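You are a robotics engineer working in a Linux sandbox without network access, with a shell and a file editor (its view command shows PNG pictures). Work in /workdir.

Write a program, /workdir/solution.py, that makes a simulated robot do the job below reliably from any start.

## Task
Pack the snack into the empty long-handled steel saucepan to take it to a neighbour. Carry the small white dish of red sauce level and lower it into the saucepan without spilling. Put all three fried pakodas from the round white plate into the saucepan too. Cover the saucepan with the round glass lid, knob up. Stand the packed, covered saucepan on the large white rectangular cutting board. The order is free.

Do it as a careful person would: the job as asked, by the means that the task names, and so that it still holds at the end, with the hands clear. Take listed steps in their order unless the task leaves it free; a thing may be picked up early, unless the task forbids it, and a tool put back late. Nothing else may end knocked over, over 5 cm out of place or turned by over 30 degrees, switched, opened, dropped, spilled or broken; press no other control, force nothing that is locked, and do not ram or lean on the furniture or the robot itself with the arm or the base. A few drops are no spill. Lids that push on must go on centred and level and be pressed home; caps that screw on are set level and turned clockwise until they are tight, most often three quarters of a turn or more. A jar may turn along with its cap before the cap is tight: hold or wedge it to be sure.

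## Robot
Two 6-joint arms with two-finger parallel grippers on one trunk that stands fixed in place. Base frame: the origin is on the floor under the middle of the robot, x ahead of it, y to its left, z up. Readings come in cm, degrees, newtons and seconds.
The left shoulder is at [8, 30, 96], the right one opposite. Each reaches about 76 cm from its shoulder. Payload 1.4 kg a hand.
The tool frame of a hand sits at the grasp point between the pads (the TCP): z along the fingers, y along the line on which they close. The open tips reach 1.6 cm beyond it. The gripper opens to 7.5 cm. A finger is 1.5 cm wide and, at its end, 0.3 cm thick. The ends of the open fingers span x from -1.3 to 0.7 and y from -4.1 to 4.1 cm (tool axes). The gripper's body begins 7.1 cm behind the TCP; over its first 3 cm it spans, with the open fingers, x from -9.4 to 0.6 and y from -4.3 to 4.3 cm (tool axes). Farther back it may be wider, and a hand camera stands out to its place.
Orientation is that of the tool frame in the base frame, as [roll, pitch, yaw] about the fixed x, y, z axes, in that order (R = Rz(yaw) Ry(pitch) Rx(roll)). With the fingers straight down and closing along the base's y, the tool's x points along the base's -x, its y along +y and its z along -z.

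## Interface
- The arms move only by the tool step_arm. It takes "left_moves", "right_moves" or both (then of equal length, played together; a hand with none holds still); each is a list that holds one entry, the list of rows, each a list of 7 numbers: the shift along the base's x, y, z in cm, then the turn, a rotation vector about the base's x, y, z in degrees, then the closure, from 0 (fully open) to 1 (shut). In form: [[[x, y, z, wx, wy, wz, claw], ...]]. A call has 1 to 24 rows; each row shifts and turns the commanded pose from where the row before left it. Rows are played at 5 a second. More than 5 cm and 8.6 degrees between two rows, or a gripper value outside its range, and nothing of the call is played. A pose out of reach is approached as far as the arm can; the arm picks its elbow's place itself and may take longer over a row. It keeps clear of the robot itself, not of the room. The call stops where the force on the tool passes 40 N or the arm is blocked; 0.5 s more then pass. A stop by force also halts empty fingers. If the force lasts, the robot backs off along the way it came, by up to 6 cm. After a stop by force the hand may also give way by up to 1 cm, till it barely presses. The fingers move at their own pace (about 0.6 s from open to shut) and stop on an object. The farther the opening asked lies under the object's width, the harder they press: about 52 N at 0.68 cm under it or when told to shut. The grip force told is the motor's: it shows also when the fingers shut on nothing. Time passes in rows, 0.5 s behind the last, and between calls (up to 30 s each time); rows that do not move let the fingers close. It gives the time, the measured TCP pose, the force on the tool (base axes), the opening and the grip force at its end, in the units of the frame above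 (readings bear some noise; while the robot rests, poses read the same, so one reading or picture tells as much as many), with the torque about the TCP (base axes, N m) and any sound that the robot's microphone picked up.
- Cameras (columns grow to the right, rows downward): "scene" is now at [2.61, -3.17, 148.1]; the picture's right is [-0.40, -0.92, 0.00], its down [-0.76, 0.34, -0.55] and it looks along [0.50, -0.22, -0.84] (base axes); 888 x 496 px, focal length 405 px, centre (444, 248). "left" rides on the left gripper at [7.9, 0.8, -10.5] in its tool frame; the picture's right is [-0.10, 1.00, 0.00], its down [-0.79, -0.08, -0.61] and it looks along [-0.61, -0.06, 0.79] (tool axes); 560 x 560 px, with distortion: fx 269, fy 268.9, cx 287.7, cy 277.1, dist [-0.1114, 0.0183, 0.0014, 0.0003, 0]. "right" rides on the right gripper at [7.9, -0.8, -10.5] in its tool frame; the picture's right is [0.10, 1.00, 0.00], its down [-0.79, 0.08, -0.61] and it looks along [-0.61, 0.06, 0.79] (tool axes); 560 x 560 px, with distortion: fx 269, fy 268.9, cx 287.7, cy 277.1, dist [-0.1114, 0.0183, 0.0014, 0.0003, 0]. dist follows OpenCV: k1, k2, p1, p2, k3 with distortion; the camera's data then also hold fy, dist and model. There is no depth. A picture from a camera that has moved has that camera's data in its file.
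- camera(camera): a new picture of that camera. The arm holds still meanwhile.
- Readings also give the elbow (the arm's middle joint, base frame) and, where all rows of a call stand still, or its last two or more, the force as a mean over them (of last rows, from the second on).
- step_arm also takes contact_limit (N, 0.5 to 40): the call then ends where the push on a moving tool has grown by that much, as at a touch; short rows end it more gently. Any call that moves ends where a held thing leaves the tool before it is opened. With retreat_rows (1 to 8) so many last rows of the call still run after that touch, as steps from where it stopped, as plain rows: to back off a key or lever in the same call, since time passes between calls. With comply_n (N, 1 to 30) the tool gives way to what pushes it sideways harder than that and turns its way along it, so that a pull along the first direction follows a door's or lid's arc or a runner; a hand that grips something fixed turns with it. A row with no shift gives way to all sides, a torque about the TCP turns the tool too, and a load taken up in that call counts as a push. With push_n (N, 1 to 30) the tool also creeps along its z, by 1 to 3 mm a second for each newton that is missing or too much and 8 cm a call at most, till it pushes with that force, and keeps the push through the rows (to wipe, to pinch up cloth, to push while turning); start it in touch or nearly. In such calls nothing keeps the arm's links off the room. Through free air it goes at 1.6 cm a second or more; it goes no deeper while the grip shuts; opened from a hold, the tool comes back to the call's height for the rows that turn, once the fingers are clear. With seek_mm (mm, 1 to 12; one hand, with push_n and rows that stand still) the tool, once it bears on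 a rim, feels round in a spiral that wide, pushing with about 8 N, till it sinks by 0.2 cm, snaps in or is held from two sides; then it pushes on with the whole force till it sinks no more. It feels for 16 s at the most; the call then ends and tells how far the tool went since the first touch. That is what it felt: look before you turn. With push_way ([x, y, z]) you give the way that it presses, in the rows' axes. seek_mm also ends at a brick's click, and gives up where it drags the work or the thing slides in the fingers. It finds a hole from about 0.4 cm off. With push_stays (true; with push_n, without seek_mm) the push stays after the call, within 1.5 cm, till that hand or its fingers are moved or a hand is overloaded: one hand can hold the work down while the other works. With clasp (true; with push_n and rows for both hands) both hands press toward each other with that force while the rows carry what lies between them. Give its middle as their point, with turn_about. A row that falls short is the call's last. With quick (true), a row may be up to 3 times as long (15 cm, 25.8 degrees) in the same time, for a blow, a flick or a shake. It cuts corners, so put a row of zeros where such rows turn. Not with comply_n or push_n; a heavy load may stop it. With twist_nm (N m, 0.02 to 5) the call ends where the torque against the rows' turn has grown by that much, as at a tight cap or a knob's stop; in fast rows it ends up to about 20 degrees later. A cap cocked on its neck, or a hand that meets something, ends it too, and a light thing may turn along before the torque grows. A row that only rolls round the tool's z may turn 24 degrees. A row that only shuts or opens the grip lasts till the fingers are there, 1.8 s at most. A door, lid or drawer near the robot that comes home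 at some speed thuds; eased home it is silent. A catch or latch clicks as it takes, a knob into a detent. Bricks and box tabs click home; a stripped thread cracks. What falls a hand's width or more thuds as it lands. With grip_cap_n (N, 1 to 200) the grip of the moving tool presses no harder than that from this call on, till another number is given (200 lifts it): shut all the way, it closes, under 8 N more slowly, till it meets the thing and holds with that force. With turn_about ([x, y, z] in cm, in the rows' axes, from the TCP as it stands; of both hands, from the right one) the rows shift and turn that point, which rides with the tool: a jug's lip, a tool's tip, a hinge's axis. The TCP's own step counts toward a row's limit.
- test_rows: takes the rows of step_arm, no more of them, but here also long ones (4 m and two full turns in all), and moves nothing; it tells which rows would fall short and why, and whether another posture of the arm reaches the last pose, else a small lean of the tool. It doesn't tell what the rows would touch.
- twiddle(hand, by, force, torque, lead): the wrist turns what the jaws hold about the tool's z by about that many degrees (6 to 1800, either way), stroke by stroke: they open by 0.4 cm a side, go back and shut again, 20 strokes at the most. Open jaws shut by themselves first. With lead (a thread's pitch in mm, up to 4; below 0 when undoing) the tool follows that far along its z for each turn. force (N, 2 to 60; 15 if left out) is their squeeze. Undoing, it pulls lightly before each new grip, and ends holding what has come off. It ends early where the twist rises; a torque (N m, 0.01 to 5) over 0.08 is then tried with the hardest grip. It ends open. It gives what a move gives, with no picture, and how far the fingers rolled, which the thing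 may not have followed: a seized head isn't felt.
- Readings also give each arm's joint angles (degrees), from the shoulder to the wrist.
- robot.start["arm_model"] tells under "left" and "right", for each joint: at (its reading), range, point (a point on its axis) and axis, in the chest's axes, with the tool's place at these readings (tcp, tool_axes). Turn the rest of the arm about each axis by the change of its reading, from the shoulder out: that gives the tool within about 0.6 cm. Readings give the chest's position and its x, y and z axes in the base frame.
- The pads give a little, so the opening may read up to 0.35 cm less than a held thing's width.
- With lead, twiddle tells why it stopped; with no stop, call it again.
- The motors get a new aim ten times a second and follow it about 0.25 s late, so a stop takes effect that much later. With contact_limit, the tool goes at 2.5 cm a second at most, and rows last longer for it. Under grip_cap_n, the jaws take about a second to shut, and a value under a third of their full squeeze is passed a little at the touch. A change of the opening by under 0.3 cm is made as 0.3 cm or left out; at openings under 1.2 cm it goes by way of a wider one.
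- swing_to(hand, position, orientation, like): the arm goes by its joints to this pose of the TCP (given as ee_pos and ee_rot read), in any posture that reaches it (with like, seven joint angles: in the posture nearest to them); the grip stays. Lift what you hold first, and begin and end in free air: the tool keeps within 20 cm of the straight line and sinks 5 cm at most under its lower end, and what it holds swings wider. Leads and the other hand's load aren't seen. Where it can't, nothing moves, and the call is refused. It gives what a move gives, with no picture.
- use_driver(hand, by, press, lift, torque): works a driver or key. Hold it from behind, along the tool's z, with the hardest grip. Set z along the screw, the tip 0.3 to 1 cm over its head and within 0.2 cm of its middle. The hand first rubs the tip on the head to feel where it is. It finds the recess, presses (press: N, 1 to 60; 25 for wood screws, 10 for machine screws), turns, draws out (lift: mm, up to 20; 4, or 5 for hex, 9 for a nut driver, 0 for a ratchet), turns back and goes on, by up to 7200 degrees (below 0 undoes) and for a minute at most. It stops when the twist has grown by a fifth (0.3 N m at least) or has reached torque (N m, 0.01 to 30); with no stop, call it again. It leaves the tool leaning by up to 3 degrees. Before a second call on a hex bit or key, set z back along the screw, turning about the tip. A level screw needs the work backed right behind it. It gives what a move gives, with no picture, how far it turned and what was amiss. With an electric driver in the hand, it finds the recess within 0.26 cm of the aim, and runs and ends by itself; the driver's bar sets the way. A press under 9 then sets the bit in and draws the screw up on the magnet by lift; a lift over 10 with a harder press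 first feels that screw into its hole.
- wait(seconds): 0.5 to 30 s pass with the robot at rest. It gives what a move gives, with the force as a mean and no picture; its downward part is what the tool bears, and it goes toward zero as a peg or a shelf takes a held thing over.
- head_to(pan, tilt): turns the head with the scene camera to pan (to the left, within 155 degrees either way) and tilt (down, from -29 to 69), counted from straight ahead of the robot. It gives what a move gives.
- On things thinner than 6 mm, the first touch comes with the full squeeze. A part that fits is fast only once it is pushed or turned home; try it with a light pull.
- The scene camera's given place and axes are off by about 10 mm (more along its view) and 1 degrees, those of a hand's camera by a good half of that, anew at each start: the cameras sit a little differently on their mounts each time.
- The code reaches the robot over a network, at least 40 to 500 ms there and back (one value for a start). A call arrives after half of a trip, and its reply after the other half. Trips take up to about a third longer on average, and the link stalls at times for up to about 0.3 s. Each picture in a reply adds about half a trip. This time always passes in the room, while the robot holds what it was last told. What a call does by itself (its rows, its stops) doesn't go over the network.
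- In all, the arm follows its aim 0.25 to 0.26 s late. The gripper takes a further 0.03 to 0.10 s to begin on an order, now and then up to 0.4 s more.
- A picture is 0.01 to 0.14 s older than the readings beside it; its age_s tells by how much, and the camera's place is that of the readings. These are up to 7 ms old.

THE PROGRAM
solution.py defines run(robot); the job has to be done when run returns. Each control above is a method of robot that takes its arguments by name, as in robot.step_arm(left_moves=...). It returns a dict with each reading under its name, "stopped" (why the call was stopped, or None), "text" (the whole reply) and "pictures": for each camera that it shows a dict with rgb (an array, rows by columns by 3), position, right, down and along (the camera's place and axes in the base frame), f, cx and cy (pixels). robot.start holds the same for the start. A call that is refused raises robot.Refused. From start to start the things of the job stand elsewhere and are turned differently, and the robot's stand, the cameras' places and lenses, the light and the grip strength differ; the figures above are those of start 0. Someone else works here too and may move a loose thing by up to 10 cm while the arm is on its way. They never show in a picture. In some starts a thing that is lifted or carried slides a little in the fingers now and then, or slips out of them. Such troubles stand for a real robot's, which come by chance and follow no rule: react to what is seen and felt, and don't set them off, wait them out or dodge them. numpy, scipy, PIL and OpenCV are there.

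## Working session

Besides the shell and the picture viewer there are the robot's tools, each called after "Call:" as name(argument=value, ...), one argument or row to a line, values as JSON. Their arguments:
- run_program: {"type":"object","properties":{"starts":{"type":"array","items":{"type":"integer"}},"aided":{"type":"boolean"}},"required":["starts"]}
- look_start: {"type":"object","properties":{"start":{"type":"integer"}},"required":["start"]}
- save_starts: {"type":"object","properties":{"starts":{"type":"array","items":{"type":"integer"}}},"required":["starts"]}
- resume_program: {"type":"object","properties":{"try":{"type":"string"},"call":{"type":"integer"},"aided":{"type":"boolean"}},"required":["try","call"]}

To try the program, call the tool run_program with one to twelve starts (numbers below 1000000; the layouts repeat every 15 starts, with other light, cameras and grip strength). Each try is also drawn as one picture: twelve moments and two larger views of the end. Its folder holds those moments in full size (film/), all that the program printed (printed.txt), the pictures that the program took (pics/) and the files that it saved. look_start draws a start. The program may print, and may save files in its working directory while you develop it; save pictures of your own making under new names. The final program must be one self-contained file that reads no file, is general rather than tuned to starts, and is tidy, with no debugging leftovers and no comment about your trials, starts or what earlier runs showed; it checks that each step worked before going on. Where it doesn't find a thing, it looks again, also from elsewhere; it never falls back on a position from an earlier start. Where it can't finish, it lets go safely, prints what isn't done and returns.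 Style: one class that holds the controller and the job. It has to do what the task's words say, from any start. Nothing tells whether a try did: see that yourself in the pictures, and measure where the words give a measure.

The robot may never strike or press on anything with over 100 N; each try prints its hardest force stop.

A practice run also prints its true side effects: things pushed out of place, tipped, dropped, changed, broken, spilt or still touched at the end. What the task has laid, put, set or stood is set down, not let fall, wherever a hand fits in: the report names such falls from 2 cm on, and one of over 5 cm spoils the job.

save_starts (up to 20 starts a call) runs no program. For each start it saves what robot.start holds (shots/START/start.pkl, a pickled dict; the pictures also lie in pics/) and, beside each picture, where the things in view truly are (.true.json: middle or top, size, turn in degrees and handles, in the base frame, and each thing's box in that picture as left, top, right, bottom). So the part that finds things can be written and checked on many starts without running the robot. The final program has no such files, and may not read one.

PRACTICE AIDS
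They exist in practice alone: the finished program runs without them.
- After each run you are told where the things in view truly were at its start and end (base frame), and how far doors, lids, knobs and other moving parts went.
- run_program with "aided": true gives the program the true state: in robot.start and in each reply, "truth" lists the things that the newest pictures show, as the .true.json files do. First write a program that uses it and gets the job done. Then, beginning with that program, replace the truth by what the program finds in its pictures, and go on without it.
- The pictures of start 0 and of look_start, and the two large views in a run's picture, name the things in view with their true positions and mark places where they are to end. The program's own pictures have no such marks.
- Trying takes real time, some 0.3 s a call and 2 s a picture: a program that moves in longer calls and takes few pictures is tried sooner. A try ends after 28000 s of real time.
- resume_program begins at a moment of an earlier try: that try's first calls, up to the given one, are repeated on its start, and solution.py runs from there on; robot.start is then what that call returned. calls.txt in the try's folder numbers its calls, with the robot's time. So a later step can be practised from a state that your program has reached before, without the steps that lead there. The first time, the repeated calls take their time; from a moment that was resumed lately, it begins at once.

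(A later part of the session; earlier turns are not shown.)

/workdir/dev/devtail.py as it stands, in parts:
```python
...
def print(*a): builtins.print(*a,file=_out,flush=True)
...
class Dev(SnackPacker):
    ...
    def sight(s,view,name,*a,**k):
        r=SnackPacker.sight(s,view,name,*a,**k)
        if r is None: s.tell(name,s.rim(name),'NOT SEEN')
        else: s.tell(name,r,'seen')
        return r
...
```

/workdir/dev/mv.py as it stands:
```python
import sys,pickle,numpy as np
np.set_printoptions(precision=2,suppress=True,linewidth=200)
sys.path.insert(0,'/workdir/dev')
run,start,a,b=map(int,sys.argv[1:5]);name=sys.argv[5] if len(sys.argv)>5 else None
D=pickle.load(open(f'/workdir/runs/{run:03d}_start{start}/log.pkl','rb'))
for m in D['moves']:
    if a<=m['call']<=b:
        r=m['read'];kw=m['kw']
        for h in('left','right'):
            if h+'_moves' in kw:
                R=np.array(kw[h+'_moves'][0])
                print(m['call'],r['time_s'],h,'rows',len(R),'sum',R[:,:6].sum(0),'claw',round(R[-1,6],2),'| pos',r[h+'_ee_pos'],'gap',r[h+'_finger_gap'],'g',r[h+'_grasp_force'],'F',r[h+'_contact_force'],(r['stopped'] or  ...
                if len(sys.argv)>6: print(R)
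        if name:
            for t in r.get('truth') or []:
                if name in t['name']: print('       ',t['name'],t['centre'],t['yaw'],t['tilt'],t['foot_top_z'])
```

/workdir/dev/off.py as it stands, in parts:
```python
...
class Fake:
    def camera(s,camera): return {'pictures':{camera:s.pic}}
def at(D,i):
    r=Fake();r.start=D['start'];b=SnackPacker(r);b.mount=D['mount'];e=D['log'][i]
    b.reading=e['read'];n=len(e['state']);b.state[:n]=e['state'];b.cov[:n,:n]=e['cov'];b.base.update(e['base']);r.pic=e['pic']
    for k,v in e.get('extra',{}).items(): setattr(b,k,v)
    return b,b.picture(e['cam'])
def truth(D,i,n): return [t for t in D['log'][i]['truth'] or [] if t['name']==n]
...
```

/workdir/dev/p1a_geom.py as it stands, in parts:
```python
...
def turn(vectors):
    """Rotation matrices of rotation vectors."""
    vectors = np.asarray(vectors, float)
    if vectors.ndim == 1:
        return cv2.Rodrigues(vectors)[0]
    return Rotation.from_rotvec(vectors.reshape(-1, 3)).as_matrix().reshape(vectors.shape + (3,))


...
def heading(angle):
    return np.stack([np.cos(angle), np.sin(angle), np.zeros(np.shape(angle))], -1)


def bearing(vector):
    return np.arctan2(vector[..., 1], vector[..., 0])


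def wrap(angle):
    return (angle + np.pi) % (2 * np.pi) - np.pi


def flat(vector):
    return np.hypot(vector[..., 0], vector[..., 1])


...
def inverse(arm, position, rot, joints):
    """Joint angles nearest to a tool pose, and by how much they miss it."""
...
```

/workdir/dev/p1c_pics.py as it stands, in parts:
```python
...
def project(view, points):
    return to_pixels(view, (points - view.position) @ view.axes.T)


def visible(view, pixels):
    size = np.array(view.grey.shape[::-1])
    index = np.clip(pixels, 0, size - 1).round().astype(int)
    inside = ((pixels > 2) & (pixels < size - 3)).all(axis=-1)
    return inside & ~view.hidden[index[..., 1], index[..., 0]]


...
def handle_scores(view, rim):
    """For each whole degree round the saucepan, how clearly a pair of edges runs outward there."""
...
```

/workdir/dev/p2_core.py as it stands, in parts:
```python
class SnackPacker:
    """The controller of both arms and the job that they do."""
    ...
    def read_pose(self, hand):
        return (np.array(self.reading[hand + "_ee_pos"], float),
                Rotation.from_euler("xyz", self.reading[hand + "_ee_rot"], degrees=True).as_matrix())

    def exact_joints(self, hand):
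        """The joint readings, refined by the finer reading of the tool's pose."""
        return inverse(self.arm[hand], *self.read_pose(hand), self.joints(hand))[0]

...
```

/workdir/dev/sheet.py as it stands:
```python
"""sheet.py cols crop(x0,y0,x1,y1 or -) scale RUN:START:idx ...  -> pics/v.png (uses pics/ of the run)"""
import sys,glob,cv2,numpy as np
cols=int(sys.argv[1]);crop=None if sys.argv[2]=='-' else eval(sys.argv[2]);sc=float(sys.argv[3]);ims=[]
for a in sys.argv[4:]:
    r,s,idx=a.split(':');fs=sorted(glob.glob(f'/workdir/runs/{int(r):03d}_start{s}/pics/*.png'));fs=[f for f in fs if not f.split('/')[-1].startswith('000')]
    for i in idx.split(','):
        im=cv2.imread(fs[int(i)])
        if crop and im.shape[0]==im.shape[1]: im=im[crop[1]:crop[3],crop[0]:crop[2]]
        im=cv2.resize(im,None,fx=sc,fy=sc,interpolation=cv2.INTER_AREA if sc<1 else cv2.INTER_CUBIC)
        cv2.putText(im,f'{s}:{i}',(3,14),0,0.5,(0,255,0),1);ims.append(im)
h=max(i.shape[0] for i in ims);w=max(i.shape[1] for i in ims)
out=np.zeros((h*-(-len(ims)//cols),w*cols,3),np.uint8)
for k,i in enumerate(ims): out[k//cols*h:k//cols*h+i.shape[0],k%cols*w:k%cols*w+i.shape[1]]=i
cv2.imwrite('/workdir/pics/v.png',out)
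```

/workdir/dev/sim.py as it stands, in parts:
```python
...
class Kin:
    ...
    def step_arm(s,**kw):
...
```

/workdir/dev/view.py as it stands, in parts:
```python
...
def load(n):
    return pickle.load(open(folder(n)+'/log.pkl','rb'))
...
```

```bash
cd /workdir/dev; cat > t_blk2.py <<'E'
from off import *
for s,a,z in((22,195,205),(2,160,169),(26,45,51),(26,171,183)):
    D=pickle.load(open(f'/workdir/runs/014_start{s}/log.pkl','rb'));r=Fake();r.start=D['start'];b=SnackPacker(r);h='right'
    aim=b.read_pose(h);t0=0
    if s==22: print(b.arm[h].limits.T/DEG)
    for m in D['moves']:
        b.reading=m['read'];dt=m['read']['time_s']-t0;t0=m['read']['time_s']
        if h+'_moves' not in m['kw']: continue
        rows=np.array(m['kw'][h+'_moves'][0])
        for row in rows: aim=aim[0]+row[:3],turn(row[3:6]*DEG)@aim[1]
        p,R=b.read_pose(h);st=m['read']['stopped']
        if a<=m['call']<=z:
            q=b.exact_joints(h);qa=inverse(b.arm[h],*aim,q)[0]
            with np.printoptions(precision=1): print(s,m['call'],f'{len(rows)}r {dt:.1f}s',rows[:,:6].sum(0),'p',p,'q',q/DEG,'dq',(qa-q)/DEG,'M',m['read']['right_moment'],'BLOCK' if st else '')
            if st and s==22: print([l for l in m['read']['text'].split('\n') if not l.startswith(('left','right','chest','head'))])
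        if st: aim=p,R
E
python t_blk2.py | sed 's/  */ /g'
```

```text
[[-148. -88. 2. -88. 2. -118.]
 [ 173. 118. 175. 88. 178. 118.]]
22 195 6r 1.8s [ 1.1 0.3 2.6 2.6 -4.5 -1.4] p [39.6 4.9 97.1] q [ 51.6 16. 99.7 16.9 107.7 5.3] dq [ 0. -3.5 -2.5 -4.9 4.7 -3.6] M [0.68, 0.51, 0.07] 
22 198 24r 6.1s [ 22.4 -20.5 0.9 0.4 -0.7 -19.3] p [ 61.9 -14.7 98.2] q [17.4 34.5 71.7 23.1 96.5 -2.6] dq [-0.1 -2.1 -3.2 -5.3 2.9 -3.7] M [0.77, 0.03, 0.01] 
22 199 8r 2.2s [ 6.1 -5.6 0.2 0.1 -0.2 -5.3] p [ 68.3 -20. 98.1] q [10.7 50.5 44.7 34. 95.3 -3.3] dq [-0. -2.1 -3.4 -5.3 2.9 -3.5] M [0.76, -0.01, -0.06] 
22 200 4r 1.4s [-0.1 -1.2 0.2 -1.9 0. 1.4] p [ 68.3 -21.1 97.9] q [ 9.5 50.4 44.9 34.4 93.8 -6. ] dq [-0. -3.4 -1.7 -6.4 3. -3.7] M [0.77, 0.04, -0.07] 
22 201 2r 1.0s [-0.1 -0.1 0.4 -0.6 -0.5 -0.3] p [ 68.2 -21.2 97.2] q [ 9.5 50.3 46.1 33.8 93.9 -6.4] dq [ 0. -4.2 -1.9 -6.4 3.6 -3.8] M [0.79, 0.07, 0.01] 
22 202 4r 1.4s [-0. -0.1 1. -0.2 -1. -0.5] p [ 68.1 -21.2 97.3] q [ 9.6 50. 46.4 33.9 94.2 -6.5] dq [ 0.1 -4.3 -3. -6.3 3.9 -3.7] M [0.8, 0.12, 0.02] 
22 203 4r 2.0s [ 0.1 -0. 0.9 0.1 -1.1 -0.4] p [ 66.6 -20.7 95.4] q [ 9.6 51. 45.9 38.5 92.3 -3.7] dq [ 0.1 -5.4 -3.7 -10.7 6.3 -6.5] M [0.67, 0.02, -0.03] BLOCK
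['time_s: 379.6', 'stops so far: 1', 'stopped in row 4 (right hand): the arm was blocked; the commanded pose is now the measured one']
22 205 6r 3.3s [ 1.6 -0.6 -1.1 -2.4 -6.5 0.1] p [ 68. -20.9 95. ] q [ 9.9 48.1 55.9 25.3 94.3 -5.9] dq [-0.2 0.5 0.9 -1.3 0.3 -0.4] M [0.46, 0.79, -0.17] 
2 160 7r 2.3s [ 0.9 0.3 3.5 1.5 -4.5 0.3] p [44.7 10.7 96.2] q [ 51.4 31.9 80.6 17.5 106.1 -4. ] dq [ 0.3 -2.6 -2.7 -4.4 4. -3.8] M [0.72, 0.32, 0.0] 
2 161 7r 2.3s [ 1. 0.2 2.9 3. -4.4 -1.5] p [45.6 11.2 97.7] q [ 51.5 31.9 79.5 15.3 107.4 -4.8] dq [ 0.3 -3.4 -2.8 -5.5 4.7 -3.9] M [0.65, 0.43, 0.06] 
2 162 5r 1.9s [ 0.1 -0.3 1.4 1.5 -1.4 -0.9] p [46. 11.2 98.7] q [ 51.5 31.3 79.3 14.5 108.4 -4.8] dq [ 0.2 -4.1 -2.4 -5.4 4.5 -3.7] M [0.65, 0.37, 0.02] 
2 165 24r 7.2s [ 18.9 -22.9 0.8 -0.3 0.3 -6.4] p [ 64.3 -11.4 100.2] q [ 17.5 38.1 64.9 20.6 84.9 -15.6] dq [ 0. -2.6 -2.4 -7. 2.3 -3.7] M [0.73, 0.04, -0.03] 
2 166 8r 2.4s [ 5.2 -6.3 0.2 -0.1 0.1 -1.7] p [ 69.7 -17.4 100. ] q [ 9.7 51.2 42.6 30.5 79.7 -17.9] dq [ 0.1 -3. -2.4 -6.8 2. -3.6] M [0.7, 0.02, -0.05] 
2 167 4r 2.2s [ 0.3 -0.5 -0.3 -5.1 -2. 2.6] p [ 68.2 -17.7 96.6] q [ 9.6 52. 44.9 33.7 78.1 -21.9] dq [ -0. -4.5 -2.2 -12.1 2.9 -5.7] M [0.41, -0.1, -0.07] BLOCK
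2 169 6r 3.4s [ 1.9 -0.4 -0.7 -2. -7.6 -0. ] p [ 69.8 -18.1 96. ] q [ 9.6 50. 53.5 21.5 80. -23.9] dq [ 0. -0. 1.1 -2.2 0.1 -0.6] M [-0.01, 1.07, -0.25] 
26 47 11r 4.7s [ -5.3 -2.3 0.2 3.1 2.2 -39.8] p [ 46.7 -1.8 100.2] q [ 41.2 14.8 97.2 17.1 116.5 28.1] dq [ 0.4 -2.8 -2.6 -4.8 0.6 2.3] M [-0.26, -0.04, 0.02] 
26 48 5r 1.8s [ 0.7 -0.1 -0.7 7.2 2.3 -2.9] p [47.2 -1.9 99.8] q [ 39.6 14.9 97.9 16.7 114.5 35.3] dq [ 0.1 -2.3 -2.4 -5.4 0.1 2.4] M [-0.35, -0.05, 0.0] 
26 49 2r 1.2s [ 0.3 0. -0.3 0.5 0.4 1.3] p [47.3 -1.9 99.6] q [ 38.8 14.8 98.4 16. 112.6 35.2] dq [-0. -1.9 -2.7 -5.5 -0.3 2. ] M [-0.34, 0.0, -0.07] 
26 50 8r 2.9s [ 0.2 0.1 -4. -0.4 -0.1 0.5] p [46.8 -2.2 95.6] q [ 39. 16.2 105.5 8.2 112.4 34.1] dq [-0.3 -1.5 -2.7 -6.7 -0.4 2.3] M [-0.29, 0.13, -0.08] BLOCK
26 51 4r 1.6s [ 0.6 0.3 -0.3 0.7 -0.6 -0.4] p [46.9 -2.2 95.6] q [ 38.9 16.4 105.2 8.4 112.4 34.1] dq [-0.1 1. -0.1 -1.8 0. 0.3] M [-0.2, -0.03, -0.02] 
26 171 3r 1.6s [0. 0. 0. 0. 0. 0.] p [38.2 11.3 96.1] q [ 51.5 19.8 101.5 3. 86.4 -7.9] dq [ 1.1 0.7 0.9 0.4 1.8 -2. ] M [-0.01, 0.63, 0.16] 
26 173 8r 2.9s [-0. -0.2 4. -0.9 -0.8 0.6] p [37.4 10.6 96.7] q [51.6 19.6 97.1 12.5 85.8 -7.9] dq [ 1.1 -1.6 -0.8 -0.2 2.6 -3.2] M [0.66, 0.18, 0.01] 
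26 174 7r 2.2s [ 0.8 0.5 3.4 2.8 -4.1 0.1] p [37.2 10.4 97. ] q [51.7 19.5 95.9 15. 85.7 -8.4] dq [ 1. -3.2 -1.8 -3.3 3.4 -4.1] M [0.65, 0.38, -0.01] 
26 175 7r 2.8s [ 1. 0.7 3.1 3.8 -4.5 -0.3] p [36.3 10.3 96.8] q [51.7 19.5 95.1 17.7 84.1 -6.7] dq [ 0.8 -4.3 -2.4 -9.3 5.8 -6.8] M [0.48, 0.24, -0.02] BLOCK
26 178 24r 7.1s [ 15.4 -12.4 6.3 0.7 -4.6 -16.8] p [50.1 -2. 99.5] q [ 30.2 25. 79.6 30.5 80.5 -10.6] dq [-0.4 -2. -1.7 -2.5 1.3 -1.2] M [0.59, 0.44, -0.07] 
26 179 16r 4.0s [ 14.4 -11.6 -1.6 0.7 -4.3 -15.7] p [ 64.9 -12.6 97.6] q [ 14.9 45.1 54.8 30.4 81. -11.4] dq [-0.9 -2.3 -1.5 -1.6 1.3 -1.3] M [0.65, 0.08, 0.07] 
26 180 7r 2.2s [ 1.2 -1.1 3.9 -0.4 -5.8 -1.1] p [ 66. -13.6 100. ] q [ 14. 45.1 51. 31.1 82.1 -12.1] dq [-0.9 -3.7 -0.5 -3.6 1.2 -2. ] M [0.78, 0.24, 0.07] 
26 181 4r 2.1s [-0. -0.1 1.5 -0. -2.5 0.3] p [ 65.2 -13.3 98. ] q [ 14.1 46.1 51.6 33. 81. -11.7] dq [-1. -6.5 0.4 -7.5 2.4 -3.1] M [-0.3, 0.12, -0.17] BLOCK
26 183 5r 3.0s [ 0.4 -0.3 -0.7 -0.2 -6.3 0.2] p [ 65.5 -13.6 97.8] q [ 14.2 41. 64.6 19.7 82.2 -12.6] dq [-0.1 -0. 1.2 -1.6 -0.3 -0.7] M [-0.05, 0.98, -0.07] 
```

```bash
cd /workdir; cat > solution.py <<'E'
import numpy as np
def run(robot):
    def go(tag,rows):
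        r=robot.step_arm(right_moves=[[list(map(float,x))+[1.0] for x in rows]])
        print(tag,r['time_s'],r['right_ee_pos'],r['stopped'])
        return r['stopped']
    Z=[0]*6
    for n in (1,2,3,4,8):
        if go(f'zero{n}',[Z]*n): return
    for k in range(3):
        if go('up 1 row',[[0,0,0.8,0,0,0]]): return
    for n in (1,2,3,4,8):
        if go(f'zero{n}',[Z]*n): return
    for k in range(3):
        if go('tiny 6 rows',[[0,0,0.03,0,0,0]]*6): return
    for k in range(3):
        if go('up 4 rows',[[0,0,0.25,0,0,0]]*4): return
E
```

```text
(no output)
```

Call:
resume_program(
  try="014_start22",
  call=199,
)

```text
start 22: the program ran to its end; ended at 398 s after 19 calls; force stops 0; side effects: saucepan is still touched; picture: runs/016_start22/film.png
truly, at the start (base frame, cm): dip dish middle [62.0, -1.0, 88.5], turned -90.0 degrees; saucepan middle [55.3, -10.0, 91.9], turned 0.0 degrees; pakoda middle [49.0, 20.3, 88.9], turned -90.0 degrees; pakoda middle [49.0, 12.3, 88.8], turned -90.0 degrees; pakoda middle [55.5, 16.3, 88.9], turned -90.0 degrees; saucepan lid middle [45.0, -50.6, 89.9], turned -109.0 degrees; board top [72.0, -30.1, 88.1], turned -90.0 degrees; side plate middle [51.5, 16.3, 88.0], turned -90.0 degrees; top drawer middle [60.2, -22.0, 75.2], slid to 0.0 (shut 0.0, open 47.5); second drawer middle [60.2, -22.0, 61.4], slid to 0.0 (shut 0.0, open 47.5); plastic board middle [72.0, -30.1, 87.5], turned -90.0 degrees
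truly, at the end (base frame, cm): dip dish middle [72.1, -28.2, 97.6], turned -139.0 degrees; saucepan middle [71.5, -36.0, 100.5], turned -71.0 degrees; pakoda middle [62.4, -27.8, 97.3], turned -75.0 degrees; pakoda middle [65.2, -26.1, 97.2], turned -160.0 degrees; saucepan lid middle [45.0, -50.6, 89.9], turned -109.0 degrees; plastic board middle [72.0, -30.1, 87.5], turned -90.0 degrees; kitchen scale tare button middle [83.4, -9.4, 88.9], slid to -0.0 (shut 0.0, open 0.2); top drawer middle [60.2, -22.0, 75.2], slid to 0.0 (shut 0.0, open 47.5); egg middle [96.5, -22.4, 89.8], turned 150.0 degrees; kitchen scale middle [92.0, -3.9, 87.9], turned -90.0 degrees; egg bowl middle [98.0, -23.5, 90.4], turned -90.0 degrees; second drawer middle [60.2, -22.0, 61.4], slid to 0.0 (shut 0.0, open 47.5); side plate middle [51.5, 16.3, 88.0], turned -90.0 degrees; teaspoon middle [109.2, -26.0, 87.7], turned -86.0 degrees; small steel plate middle [101.5, -46.5, 87.9], turned -90.0 degrees; batter bowl middle [83.0, -61.0, 91.1], turned -90.0 degrees
truly, parts that move: top drawer slides from 0 (shut) to 475 (open) mm: 0 at the start, 0 to 0 on the way, 0 at the end; second drawer slides from 0 (shut) to 475 (open) mm: 0 at the start, 0 to 0 on the way, 0 at the end; kitchen scale tare button slides from 0 (shut) to 2 (open) mm: -0 at the start, -0 to -0 on the way, -0 at the end
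zero1 374.6 [68.35, -20.04, 98.06] None
zero2 375.6 [68.35, -20.05, 98.06] None
zero3 376.9 [68.36, -20.05, 98.07] None
zero4 378.3 [68.36, -20.05, 98.07] None
zero8 380.5 [68.37, -20.05, 98.07] None
up 1 row 381.4 [68.35, -20.07, 98.77] None
up 1 row 382.2 [68.52, -20.02, 99.81] None
up 1 row 383.1 [68.58, -19.91, 100.46] None
zero1 383.9 [68.63, -19.97, 100.53] None
zero2 384.8 [68.64, -19.97, 100.53] None
zero3 386.0 [68.64, -19.97, 100.53] None
zero4 387.4 [68.64, -19.97, 100.53] None
zero8 389.6 [68.65, -19.97, 100.54] None
tiny 6 rows 391.4 [68.67, -20.01, 100.77] None
tiny 6 rows 393.2 [68.64, -20.0, 100.82] None
tiny 6 rows 395.0 [68.69, -20.01, 101.05] None
up 4 rows 396.2 [68.56, -20.0, 101.55] None
up 4 rows 397.6 [68.43, -20.08, 102.3] None
up 4 rows 398.4 [68.42, -20.08, 102.34] None
```

Call:
resume_program(
  try="014_start22",
  call=202,
)

```text
start 22: the program ran to its end; ended at 402 s after 19 calls; force stops 0; side effects: saucepan is still touched; picture: runs/017_start22/film.png
truly, at the start (base frame, cm): dip dish middle [62.0, -1.0, 88.5], turned -90.0 degrees; saucepan middle [55.3, -10.0, 91.9], turned 0.0 degrees; pakoda middle [49.0, 20.3, 88.9], turned -90.0 degrees; pakoda middle [49.0, 12.3, 88.8], turned -90.0 degrees; pakoda middle [55.5, 16.3, 88.9], turned -90.0 degrees; saucepan lid middle [45.0, -50.6, 89.9], turned -109.0 degrees; board top [72.0, -30.1, 88.1], turned -90.0 degrees; side plate middle [51.5, 16.3, 88.0], turned -90.0 degrees; top drawer middle [60.2, -22.0, 75.2], slid to 0.0 (shut 0.0, open 47.5); second drawer middle [60.2, -22.0, 61.4], slid to 0.0 (shut 0.0, open 47.5); plastic board middle [72.0, -30.1, 87.5], turned -90.0 degrees
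truly, at the end (base frame, cm): dip dish middle [72.2, -29.4, 99.3], turned -137.0 degrees; saucepan middle [71.7, -37.2, 102.5], turned -69.0 degrees; saucepan lid middle [45.0, -50.6, 89.9], turned -109.0 degrees; plastic board middle [72.0, -30.1, 87.5], turned -90.0 degrees; kitchen scale tare button middle [83.4, -9.4, 88.9], slid to -0.0 (shut 0.0, open 0.2); top drawer middle [60.2, -22.0, 75.2], slid to 0.0 (shut 0.0, open 47.5); egg middle [96.5, -22.4, 89.8], turned 150.0 degrees; egg bowl middle [98.0, -23.5, 90.4], turned -90.0 degrees; kitchen scale middle [92.0, -3.9, 87.9], turned -90.0 degrees; egg middle [99.2, -25.4, 89.7], turned -29.0 degrees; second drawer middle [60.2, -22.0, 61.4], slid to 0.0 (shut 0.0, open 47.5); side plate middle [51.5, 16.3, 88.0], turned -90.0 degrees; batter bowl middle [83.0, -61.0, 91.1], turned -90.0 degrees
truly, parts that move: top drawer slides from 0 (shut) to 475 (open) mm: 0 at the start, 0 to 0 on the way, 0 at the end; second drawer slides from 0 (shut) to 475 (open) mm: 0 at the start, 0 to 0 on the way, 0 at the end; kitchen scale tare button slides from 0 (shut) to 2 (open) mm: -0 at the start, -0 to -0 on the way, -0 at the end
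zero1 378.4 [68.1, -21.2, 97.32] None
zero2 379.4 [68.1, -21.2, 97.33] None
zero3 380.6 [68.1, -21.2, 97.35] None
zero4 382.0 [68.1, -21.19, 97.4] None
zero8 384.2 [68.1, -21.19, 97.43] None
up 1 row 385.0 [68.09, -21.25, 98.84] None
up 1 row 385.8 [68.22, -21.22, 100.92] None
up 1 row 386.6 [68.31, -21.16, 102.02] None
zero1 387.4 [68.31, -21.16, 102.05] None
zero2 388.4 [68.31, -21.16, 102.05] None
zero3 389.6 [68.31, -21.16, 102.05] None
zero4 391.0 [68.32, -21.16, 102.05] None
zero8 393.2 [68.32, -21.16, 102.05] None
tiny 6 rows 395.0 [68.33, -21.17, 102.08] None
tiny 6 rows 396.8 [68.41, -21.19, 102.25] None
tiny 6 rows 398.6 [68.41, -21.21, 102.48] None
up 4 rows 400.0 [68.44, -21.2, 103.37] None
up 4 rows 401.2 [68.32, -21.21, 103.82] None
up 4 rows 402.4 [68.28, -21.3, 103.79] None
```

```bash
cd /workdir; cat > solution.py <<'E'
import numpy as np
def run(robot):
    def go(tag,rows):
        r=robot.step_arm(right_moves=[[list(map(float,x))+[1.0] for x in rows]])
        print(tag,r['time_s'],r['right_ee_pos'],r['stopped'])
        return r['stopped']
    Z=[0]*6;W=np.array([0,0,1.0,0,-1.0,0])
    for n,z in ((1,0),(2,0),(1,1),(3,0),(2,1),(4,0),(3,1),(6,0),(6,1)):
        for s in (-1,1):
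            if go(f'{s} {n}+{z}',[s*W/n]*n+[Z]*z): return
    for k in range(3):
        if go('c203',[0.22*W,0.56*W,0.22*W,Z]): return
E
```

```text
(no output)
```

Call:
resume_program(
  try="014_start22",
  call=202,
)

```text
start 22: the program ran to its end; ended at 406 s after 21 calls; force stops 0; side effects: saucepan is still touched; picture: runs/018_start22/film.png
truly, at the start (base frame, cm): dip dish middle [62.0, -1.0, 88.5], turned -90.0 degrees; saucepan middle [55.3, -10.0, 91.9], turned 0.0 degrees; pakoda middle [49.0, 20.3, 88.9], turned -90.0 degrees; pakoda middle [49.0, 12.3, 88.8], turned -90.0 degrees; pakoda middle [55.5, 16.3, 88.9], turned -90.0 degrees; saucepan lid middle [45.0, -50.6, 89.9], turned -109.0 degrees; board top [72.0, -30.1, 88.1], turned -90.0 degrees; side plate middle [51.5, 16.3, 88.0], turned -90.0 degrees; top drawer middle [60.2, -22.0, 75.2], slid to 0.0 (shut 0.0, open 47.5); second drawer middle [60.2, -22.0, 61.4], slid to 0.0 (shut 0.0, open 47.5); plastic board middle [72.0, -30.1, 87.5], turned -90.0 degrees
truly, at the end (base frame, cm): dip dish middle [69.4, -28.6, 90.6], turned -137.0 degrees; saucepan middle [69.3, -36.5, 93.5], turned -69.0 degrees; saucepan lid middle [45.0, -50.6, 89.9], turned -109.0 degrees; plastic board middle [72.0, -30.1, 87.5], turned -90.0 degrees; top drawer middle [60.2, -22.0, 75.2], slid to 0.0 (shut 0.0, open 47.5); kitchen scale tare button middle [83.4, -9.4, 88.9], slid to -0.0 (shut 0.0, open 0.2); egg middle [96.5, -22.4, 89.8], turned 150.0 degrees; kitchen scale middle [92.0, -3.9, 87.9], turned -90.0 degrees; egg bowl middle [98.0, -23.5, 90.4], turned -90.0 degrees; egg middle [99.2, -25.4, 89.7], turned -29.0 degrees; second drawer middle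 [60.2, -22.0, 61.4], slid to 0.0 (shut 0.0, open 47.5); side plate middle [51.5, 16.3, 88.0], turned -90.0 degrees; batter bowl middle [83.0, -61.0, 91.1], turned -90.0 degrees; small steel plate middle [101.5, -46.5, 87.9], turned -90.0 degrees; lump of batter middle [99.6, -49.6, 88.4]
truly, parts that move: top drawer slides from 0 (shut) to 475 (open) mm: 0 at the start, 0 to 0 on the way, 0 at the end; second drawer slides from 0 (shut) to 475 (open) mm: 0 at the start, 0 to 0 on the way, 0 at the end; kitchen scale tare button slides from 0 (shut) to 2 (open) mm: -0 at the start, -0 to -0 on the way, -0 at the end
-1 1+0 378.5 [68.05, -21.33, 97.29] None
1 1+0 379.4 [68.16, -21.2, 97.81] None
-1 2+0 380.6 [67.93, -21.29, 97.38] None
1 2+0 381.6 [68.16, -21.26, 98.04] None
-1 1+1 382.5 [68.06, -21.33, 97.45] None
1 1+1 383.5 [68.06, -21.33, 97.5] None
-1 3+0 384.9 [68.06, -21.28, 97.29] None
1 3+0 386.1 [68.1, -21.3, 97.9] None
-1 2+1 387.3 [67.96, -21.33, 97.72] None
1 2+1 388.6 [68.2, -21.34, 98.34] None
-1 4+0 389.9 [68.08, -21.4, 97.53] None
1 4+0 391.3 [68.21, -21.29, 98.3] None
-1 3+1 392.8 [67.97, -21.34, 97.66] None
1 3+1 394.1 [68.05, -21.32, 98.52] None
-1 6+0 395.9 [67.97, -21.26, 97.63] None
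1 6+0 397.8 [68.13, -21.3, 98.43] None
-1 6+1 399.8 [68.02, -21.23, 97.78] None
1 6+1 401.7 [68.08, -21.28, 98.3] None
c203 403.1 [68.17, -21.28, 99.05] None
c203 404.5 [68.31, -21.19, 99.73] None
c203 406.4 [66.11, -20.59, 95.88] stopped in row 4 (right hand): the arm was blocked; the commanded pose is now the measured one
```

```bash
cd /workdir; python - <<'E'
import pickle,numpy as np
D=pickle.load(open('runs/014_start26/log.pkl','rb'))
rows=[m for m in D['moves'] if m['call']==50][0]['kw']['right_moves'][0]
open('solution.py','w').write(f'''
import numpy as np
def run(robot):
    rows={np.round(rows,3).tolist()}
    def go(tag,rows):
        r=robot.step_arm(right_moves=[rows])
        print(tag,r['time_s'],r['right_ee_pos'],r['right_contact_force'],r['stopped'])
        return r['stopped']
    up=[[-x for x in row[:6]]+[1.0] for row in rows]
    for k in range(3):
        if go('down, no zero row',rows[:-1]): return
        if go('up, no zero row',up[:-1]): return
    for k in range(3):
        if go('down',rows): return
        if go('up',up): return
''')
E
cat solution.py | head -5 | cut -c1-600
```

```text
import numpy as np
def run(robot):
    rows=[[0.011, 0.006, -0.279, -0.029, -0.009, 0.038, 1.0], [0.028, 0.015, -0.698, -0.073, -0.023, 0.095, 1.0], [0.028, 0.015, -0.698, -0.073, -0.023, 0.095, 1.0], [0.028, 0.015, -0.698, -0.073, -0.023, 0.095, 1.0], [0.028, 0.015, -0.698, -0.073, -0.023, 0.095, 1.0], [0.028, 0.015, -0.698, -0.073, -0.023, 0.095, 1.0], [0.011, 0.006, -0.279, -0.029, -0.009, 0.038, 1.0], [0.0, 0.0, 0.0, 0.0, 0.0, 0.0, 1.0]]
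    def go(tag,rows):
```

Call:
resume_program(
  try="014_start26",
  call=49,
)

```text
start 26: the program ran to its end; ended at 105 s after 1 calls; force stops 0; side effects: saucepan is still touched; picture: runs/019_start26/film.png
truly, at the start (base frame, cm): dip dish middle [62.0, 14.0, 88.5], turned -90.0 degrees; saucepan middle [55.3, 5.0, 91.9], turned 0.0 degrees; pakoda middle [49.0, 35.3, 88.9], turned -90.0 degrees; pakoda middle [49.0, 27.3, 88.8], turned -90.0 degrees; pakoda middle [55.5, 31.3, 88.9], turned -90.0 degrees; saucepan lid middle [48.5, -41.4, 89.9], turned 2.0 degrees; board top [72.0, -15.1, 88.1], turned -90.0 degrees; side plate middle [51.5, 31.3, 88.0], turned -90.0 degrees; top drawer middle [60.2, -7.0, 75.2], slid to 0.0 (shut 0.0, open 47.5); plastic board middle [72.0, -15.1, 87.5], turned -90.0 degrees
truly, at the end (base frame, cm): dip dish middle [62.0, 14.0, 88.5], turned -90.0 degrees; saucepan middle [52.8, -0.6, 91.9], turned -41.0 degrees; pakoda middle [49.0, 35.3, 88.9], turned -90.0 degrees; pakoda middle [49.0, 27.3, 88.8], turned -90.0 degrees; pakoda middle [55.5, 31.3, 88.9], turned -90.0 degrees; saucepan lid middle [48.5, -41.4, 89.9], turned 2.0 degrees; board top [72.0, -15.1, 88.1], turned -90.0 degrees; top drawer middle [60.2, -7.0, 75.2], slid to 0.0 (shut 0.0, open 47.5); plastic board middle [72.0, -15.1, 87.5], turned -90.0 degrees; second drawer middle [60.2, -7.0, 61.4], slid to 0.0 (shut 0.0, open 47.5); side plate middle [51.5, 31.3, 88.0], turned -90.0 degrees; kitchen scale tare button middle [83.4, 5.6, 88.9], slid to -0.0 (shut 0.0, open 0.2)
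truly, parts that move: top drawer slides from 0 (shut) to 475 (open) mm: 0 at the start, 0 to 0 on the way, 0 at the end; kitchen scale tare button slides from 0 (shut) to 2 (open) mm: -0 at the start, -0 to -0 on the way, -0 at the end; second drawer slides from 0 (shut) to 475 (open) mm: 0 at the start, 0 to 0 on the way, 0 at the end
down, no zero row 105.3 [46.78, -2.2, 95.62] [-0.5, -0.1, -1.6] stopped in row 7 (right hand): the arm was blocked; the commanded pose is now the measured one
```

```bash
cd /workdir; cat > solution.py <<'E'
import numpy as np
def run(robot):
    def go(tag,rows):
        r=robot.step_arm(right_moves=[[list(map(float,x))+[1.0] for x in rows]])
        print(tag,r['right_ee_pos'],r['right_contact_force'][2],r['stopped'])
        return r['stopped']
    Z=np.zeros(6);W=np.array([0,0,1.0,0,-1.0,0]);B=np.array([0.2,-0.1,0.8,0,-1.5,0])
    go('back',[-B])
    for k in range(5):
        if go('up with back-off',[B,0.22*W,0.56*W,0.22*W,Z,-B]): return
    go('down',[-W]*5+[B])
    for k in range(6):
        if go('up plain',[0.22*W,0.56*W,0.22*W,Z]): return
E
```

```text
(no output)
```

Call:
resume_program(
  try="014_start22",
  call=202,
)

```text
start 22: the program ran to its end; ended at 397 s after 12 calls; force stops 0; side effects: saucepan is still touched; picture: runs/020_start22/film.png
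truly, at the start (base frame, cm): dip dish middle [62.0, -1.0, 88.5], turned -90.0 degrees; saucepan middle [55.3, -10.0, 91.9], turned 0.0 degrees; pakoda middle [49.0, 20.3, 88.9], turned -90.0 degrees; pakoda middle [49.0, 12.3, 88.8], turned -90.0 degrees; pakoda middle [55.5, 16.3, 88.9], turned -90.0 degrees; saucepan lid middle [45.0, -50.6, 89.9], turned -109.0 degrees; board top [72.0, -30.1, 88.1], turned -90.0 degrees; side plate middle [51.5, 16.3, 88.0], turned -90.0 degrees; top drawer middle [60.2, -22.0, 75.2], slid to 0.0 (shut 0.0, open 47.5); second drawer middle [60.2, -22.0, 61.4], slid to 0.0 (shut 0.0, open 47.5); plastic board middle [72.0, -30.1, 87.5], turned -90.0 degrees
truly, at the end (base frame, cm): dip dish middle [69.4, -28.8, 92.1], turned -137.0 degrees; saucepan middle [69.4, -36.6, 94.9], turned -69.0 degrees; saucepan lid middle [45.0, -50.6, 89.9], turned -109.0 degrees; plastic board middle [72.0, -30.1, 87.5], turned -90.0 degrees; kitchen scale tare button middle [83.4, -9.4, 88.9], slid to -0.0 (shut 0.0, open 0.2); top drawer middle [60.2, -22.0, 75.2], slid to 0.0 (shut 0.0, open 47.5); egg middle [96.5, -22.4, 89.8], turned 150.0 degrees; kitchen scale middle [92.0, -3.9, 87.9], turned -90.0 degrees; egg bowl middle [98.0, -23.5, 90.4], turned -90.0 degrees; egg middle [99.2, -25.4, 89.7], turned -29.0 degrees; second drawer middle [60.2, -22.0, 61.4], slid to 0.0 (shut 0.0, open 47.5); side plate middle [51.5, 16.3, 88.0], turned -90.0 degrees; batter bowl middle [83.0, -61.0, 91.1], turned -90.0 degrees; small steel plate middle [101.5, -46.5, 87.9], turned -90.0 degrees
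truly, parts that move: top drawer slides from 0 (shut) to 475 (open) mm: 0 at the start, 0 to 0 on the way, 0 at the end; second drawer slides from 0 (shut) to 475 (open) mm: 0 at the start, 0 to 0 on the way, 0 at the end; kitchen scale tare button slides from 0 (shut) to 2 (open) mm: -0 at the start, -0 to -0 on the way, -0 at the end
back [68.0, -21.18, 97.28] -5.4 None
up with back-off [68.03, -21.27, 98.54] -5.3 None
up with back-off [68.14, -21.29, 99.23] -5.0 None
up with back-off [68.21, -21.28, 100.27] -4.4 None
up with back-off [68.47, -21.25, 101.42] -6.4 None
up with back-off [68.51, -21.29, 102.2] -4.7 None
down [67.99, -21.41, 98.36] -10.3 None
up plain [68.1, -21.36, 99.15] -9.7 None
up plain [68.21, -21.3, 100.12] -7.1 None
up plain [68.48, -21.27, 101.1] -7.3 None
up plain [68.53, -21.26, 102.21] -3.4 None
up plain [66.31, -20.63, 97.67] -5.5 stopped in row 4 (right hand): the arm was blocked; the commanded pose is now the measured one
```

```bash
cd /workdir/dev; python - <<'E'
from off import *
for d in sorted(glob.glob('/workdir/runs/014_start*')):
    D=pickle.load(open(d+'/log.pkl','rb'));s=int(d.split('start')[1]);o=[]
    for i,e in enumerate(D['log']):
        if e['tag'].endswith('take/check_place') and e['cam']=='right' and truth(D,i,'saucepan') and 'cover' not in e['tag']:
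            t=truth(D,i,'saucepan')[0];p=np.array(e['read']['right_ee_pos']);c=np.array(t['centre'])-8.3*heading(t['yaw']*DEG)
            o.append(f"{i}: est {e['extra']['handle']/DEG:.0f} true {t['yaw']:.0f} pinch-handle {wrap(bearing(p-c)-t['yaw']*DEG)/DEG:.0f}")
    print(s,*o,sep=' | ')
E
cd ..; python dev/sheet.py 3 - 0.6 14:18:46,47,48 && echo ok; python dev/mv.py 14 18 174 183 | cut -c1-170
```

```text
0 | 17: est 172 true 172 pinch-handle 135 | 46: est -155 true -156 pinch-handle -95
16 | 17: est -175 true -175 pinch-handle 111 | 54: est -157 true -157 pinch-handle -96
18 | 17: est 35 true -163 pinch-handle 112 | 47: est -44 true 118 pinch-handle 2 | 50: est 157 true 158 pinch-handle 156
19 | 17: est 0 true 0 pinch-handle -54 | 50: est -53 true -53 pinch-handle 171
2 | 41: est -100 true -101 pinch-handle -139
21 | 17: est -1 true 0 pinch-handle -53 | 41: est -56 true -52 pinch-handle 169
22 | 17: est -1 true 0 pinch-handle -58 | 50: est -44 true -45 pinch-handle 164
24 | 17: est 178 true 178 pinch-handle 125 | 46: est -157 true -155 pinch-handle -96
25 | 17: est 0 true 0 pinch-handle -49 | 50: est -38 true -39 pinch-handle -175
26 | 17: est 0 true 0 pinch-handle -39 | 46: est -41 true -41 pinch-handle -175
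28 | 17: est 176 true 176 pinch-handle 132
29 | 17: est 151 true 150 pinch-handle 146
ok
174 330.3 right rows 7 sum [ -1.9   10.5   -8.88  10.18 -16.56   0.13] claw 0.47 | pos [39.84, 7.12, 99.77] gap 4.04 g 0.0 F [1.2, 2.3, 0.8] 
175 331.4 right rows 2 sum [-0.01 -0.27  0.41  0.63 -0.66 -0.58] claw 0.47 | pos [39.79, 6.82, 99.53] gap 4.04 g 0.0 F [3.0, 3.7, 0.5] 
176 332.4 right rows 2 sum [ 0.04  0.03  0.65  0.59 -0.55 -0.1 ] claw 0.47 | pos [39.85, 6.79, 100.15] gap 4.04 g 0.1 F [0.7, 1.0, -1.5] 
178 335.2 right rows 9 sum [-0.07  0.13 -5.43  0.5   0.05 -0.72] claw 0.47 | pos [40.45, 7.45, 97.76] gap 4.03 g 0.2 F [0.8, -0.8, 4.2] 
179 337.0 right rows 6 sum [-0.67 -0.53 -3.04 -3.47  3.1   0.59] claw 0.47 | pos [40.72, 7.78, 97.31] gap 4.02 g 0.1 F [-1.0, -1.3, 9.4] 
180 338.9 right rows 6 sum [-0.94 -0.86 -2.59 -4.1   3.44  0.75] claw 0.47 | pos [40.91, 8.19, 96.89] gap 4.02 g 0.1 F [-3.0, -2.2, 10.3] 
181 340.7 right rows 6 sum [-1.13 -1.27 -2.17 -3.88  3.08  0.39] claw 0.47 | pos [40.7, 8.58, 96.49] gap 4.03 g 0.1 F [-0.7, -0.4, 12.6] 
182 342.6 right rows 6 sum [-0.96 -1.73  3.79 -4.46  2.89 -0.04] claw 0.47 | pos [39.38, 6.74, 96.87] gap 4.04 g 0.3 F [2.7, 3.1, 4.5] 
183 348.1 right rows 24 sum [-18.14 -60.12   9.58  10.47  17.83 -90.34] claw 0.47 | pos [18.2, -57.26, 100.98] gap 4.04 g 0.0 F [-1.6, 4.7, -3.3] 
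```

View /workdir/pics/v.png

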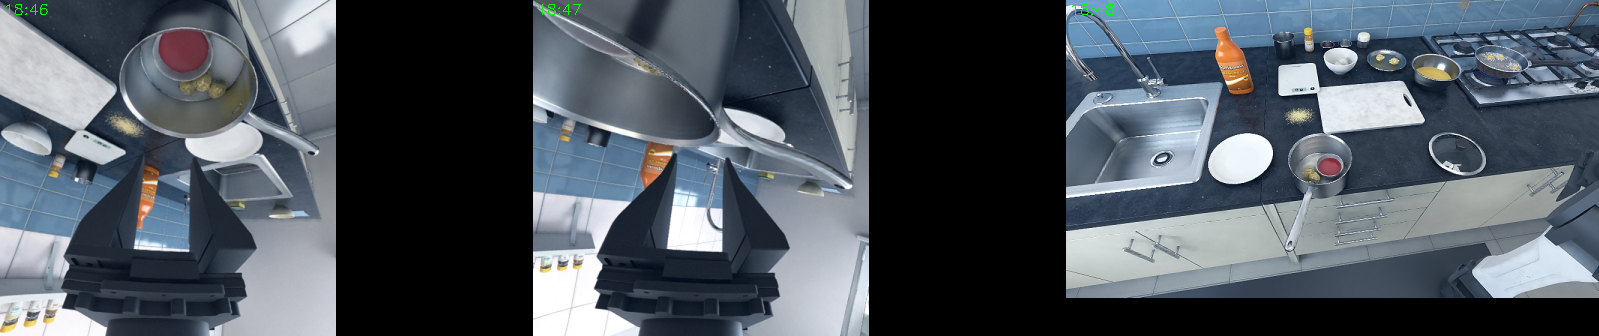

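```bash
cd /workdir/dev; cat > t_hd.py <<'E'
from off import *
import os
if not os.path.exists('hd.pkl') or len(sys.argv)>1:
  S=[]
  for d in sorted(glob.glob('/workdir/runs/01[34]_start*')+glob.glob('/workdir/runs/0[2-9]?_start*')):
    if not os.path.exists(d+'/log.pkl'): continue
    D=pickle.load(open(d+'/log.pkl','rb'));s=d.split('/')[-1];V_=[]
    for i,e in enumerate(D['log'][:17]):
        if e['cam']=='scene' or ('calibrate/look_at' in e['tag']):
            T=truth(D,i,'saucepan')
            if not T: continue
            b,v=at(D,i);t=T[0];c=np.array(t['centre'])-8.3*heading(t['yaw']*DEG)
            if e['cam']!='scene' and flat(v.position-c)>34: continue
            try:
                if b.sight(v,'pan',c,4) is None: continue
            except Exception as x: print(x);continue
            V_.append((i,v,b.rim('pan'),t['yaw']))
    S.append((s,V_))
  pickle.dump(S,open('hd.pkl','wb'))
S=pickle.load(open('hd.pkl','rb'))
for s,V_ in S:
    o=[]
    for i,v,rim,yaw in V_:
        sc=handle_scores(v,rim);near=np.abs(wrap((np.arange(360)-yaw)*DEG))<6*DEG;far=np.abs(wrap((np.arange(360)-yaw)*DEG))>12*DEG
        o.append(f"{i}{v.camera[0]} {sc[near].max():.2f}/{sc[far].max():.2f}")
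    print(s,V_[0][3],*o,sep=' | ')
E
python t_hd.py
```

```text
013_start0 | 172.0 | 8s 0.71/0.35 | 11l 0.00/0.32 | 14r 0.17/0.35 | 15s 0.71/0.34
013_start1 | -175.0 | 8s 0.72/0.37 | 11l 0.48/0.29 | 14r 0.00/0.33 | 15s 0.71/0.37
013_start12 | -168.0 | 8s 0.67/0.35 | 10l 0.00/0.38 | 11l 0.00/0.45 | 14r 0.00/0.36 | 15s 0.67/0.34
013_start13 | 176.0 | 8s 0.73/0.39 | 11l 0.00/0.33 | 14r 0.17/0.39 | 15s 0.74/0.39
013_start14 | 150.0 | 8s 0.63/0.34 | 11l 0.00/0.34 | 14r 0.45/0.39 | 15s 0.62/0.34
013_start2 | -101.0 | 8s 0.80/0.33 | 9l 0.00/0.42 | 10l 0.00/0.37 | 11l 0.68/0.34 | 14r 0.25/0.28 | 15s 0.79/0.33
013_start3 | -163.0 | 8s 0.67/0.40 | 11l 0.00/0.30 | 14r 0.00/0.37 | 15s 0.66/0.38
013_start4 | 0.0 | 8s 0.50/0.37 | 9s 0.51/0.36 | 11l 0.56/0.37 | 12l 0.59/0.32 | 15r 0.28/0.61 | 16s 0.52/0.39
013_start5 | 0.0 | 8s 0.50/0.36 | 11l 0.57/0.37 | 14r 0.64/0.52 | 15s 0.51/0.36
013_start7 | 0.0 | 8s 0.51/0.37 | 10l 0.62/0.41 | 11l 0.59/0.32 | 14r 0.62/0.45 | 15s 0.51/0.37
013_start8 | 0.0 | 8s 0.39/0.44 | 10l 0.63/0.43 | 11l 0.56/0.42 | 14r 0.44/0.46 | 15s 0.40/0.43
013_start9 | 178.0 | 8s 0.71/0.36 | 11l 0.19/0.33 | 14r 0.08/0.37 | 15s 0.73/0.37
014_start0 | 172.0 | 8s 0.71/0.32 | 11l 0.00/0.32 | 14r 0.18/0.37 | 15s 0.73/0.33
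014_start16 | -175.0 | 8s 0.71/0.34 | 11l 0.58/0.40 | 14r 0.00/0.35 | 15s 0.71/0.34
014_start18 | -163.0 | 8s 0.70/0.35 | 11l 0.00/0.34 | 14r 0.00/0.36 | 15s 0.68/0.34
014_start19 | 0.0 | 8s 0.54/0.43 | 10l 0.58/0.42 | 11l 0.60/0.45 | 14r 0.55/0.52 | 15s 0.53/0.42
014_start2 | -101.0 | 8s 0.79/0.37 | 9l 0.00/0.42 | 10l 0.00/0.37 | 11l 0.68/0.32 | 14r 0.26/0.29 | 15s 0.78/0.36
014_start21 | 0.0 | 8s 0.44/0.39 | 10l 0.57/0.41 | 11l 0.52/0.45 | 14r 0.48/0.53 | 15s 0.45/0.40
014_start22 | 0.0 | 8s 0.51/0.39 | 10l 0.53/0.38 | 11l 0.61/0.34 | 14r 0.53/0.40 | 15s 0.51/0.39
014_start24 | 178.0 | 8s 0.73/0.42 | 11l 0.21/0.32 | 12r 0.40/0.31 | 13r 0.00/0.26 | 14r 0.05/0.35 | 15s 0.72/0.42
014_start25 | 0.0 | 8s 0.58/0.30 | 11l 0.62/0.33 | 14r 0.62/0.36 | 15s 0.60/0.30
014_start26 | 0.0 | 8s 0.80/0.38 | 11l 0.37/0.34 | 14r 0.69/0.41 | 15s 0.80/0.37
014_start28 | 176.0 | 8s 0.73/0.37 | 11l 0.00/0.35 | 14r 0.20/0.38 | 15s 0.73/0.38
014_start29 | 150.0 | 8s 0.62/0.33 | 11l 0.00/0.35 | 13r 0.00/0.22 | 14r 0.44/0.41 | 15s 0.63/0.33
```

```bash
cd /workdir/dev; python - <<'E'
from off import *
S=pickle.load(open('hd.pkl','rb'));ims=[]
for s,V_ in S:
    if s not in('013_start8','014_start21','014_start18','014_start2','014_start19','014_start26'): continue
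    for i,v,rim,yaw in V_[:4]:
        r,a=np.meshgrid(np.arange(7,29,0.07),np.arange(-4,4,0.07));P=rim-HANDLE_DROP*UP+r[...,None]*heading(yaw*DEG)+a[...,None]*heading(yaw*DEG+np.pi/2)
        px=project(v,P);im=cv2.remap(v.rgb,np.clip(px,-9,2000).astype(np.float32),None,cv2.INTER_LINEAR);im[~visible(v,px)]//=3
        cv2.putText(im,f'{s[9:]}:{i}{v.camera[0]}',(2,10),0,0.4,(0,255,0),1);im[57,::14]=(255,0,0);ims.append(im)
    ims+=[ims[0]*0]*(-len(ims)%4)
cv2.imwrite('/workdir/pics/v.png',np.vstack([np.hstack(ims[k:k+4]) for k in range(0,len(ims),4)])[...,::-1])
E
```

```text
(no output)
```

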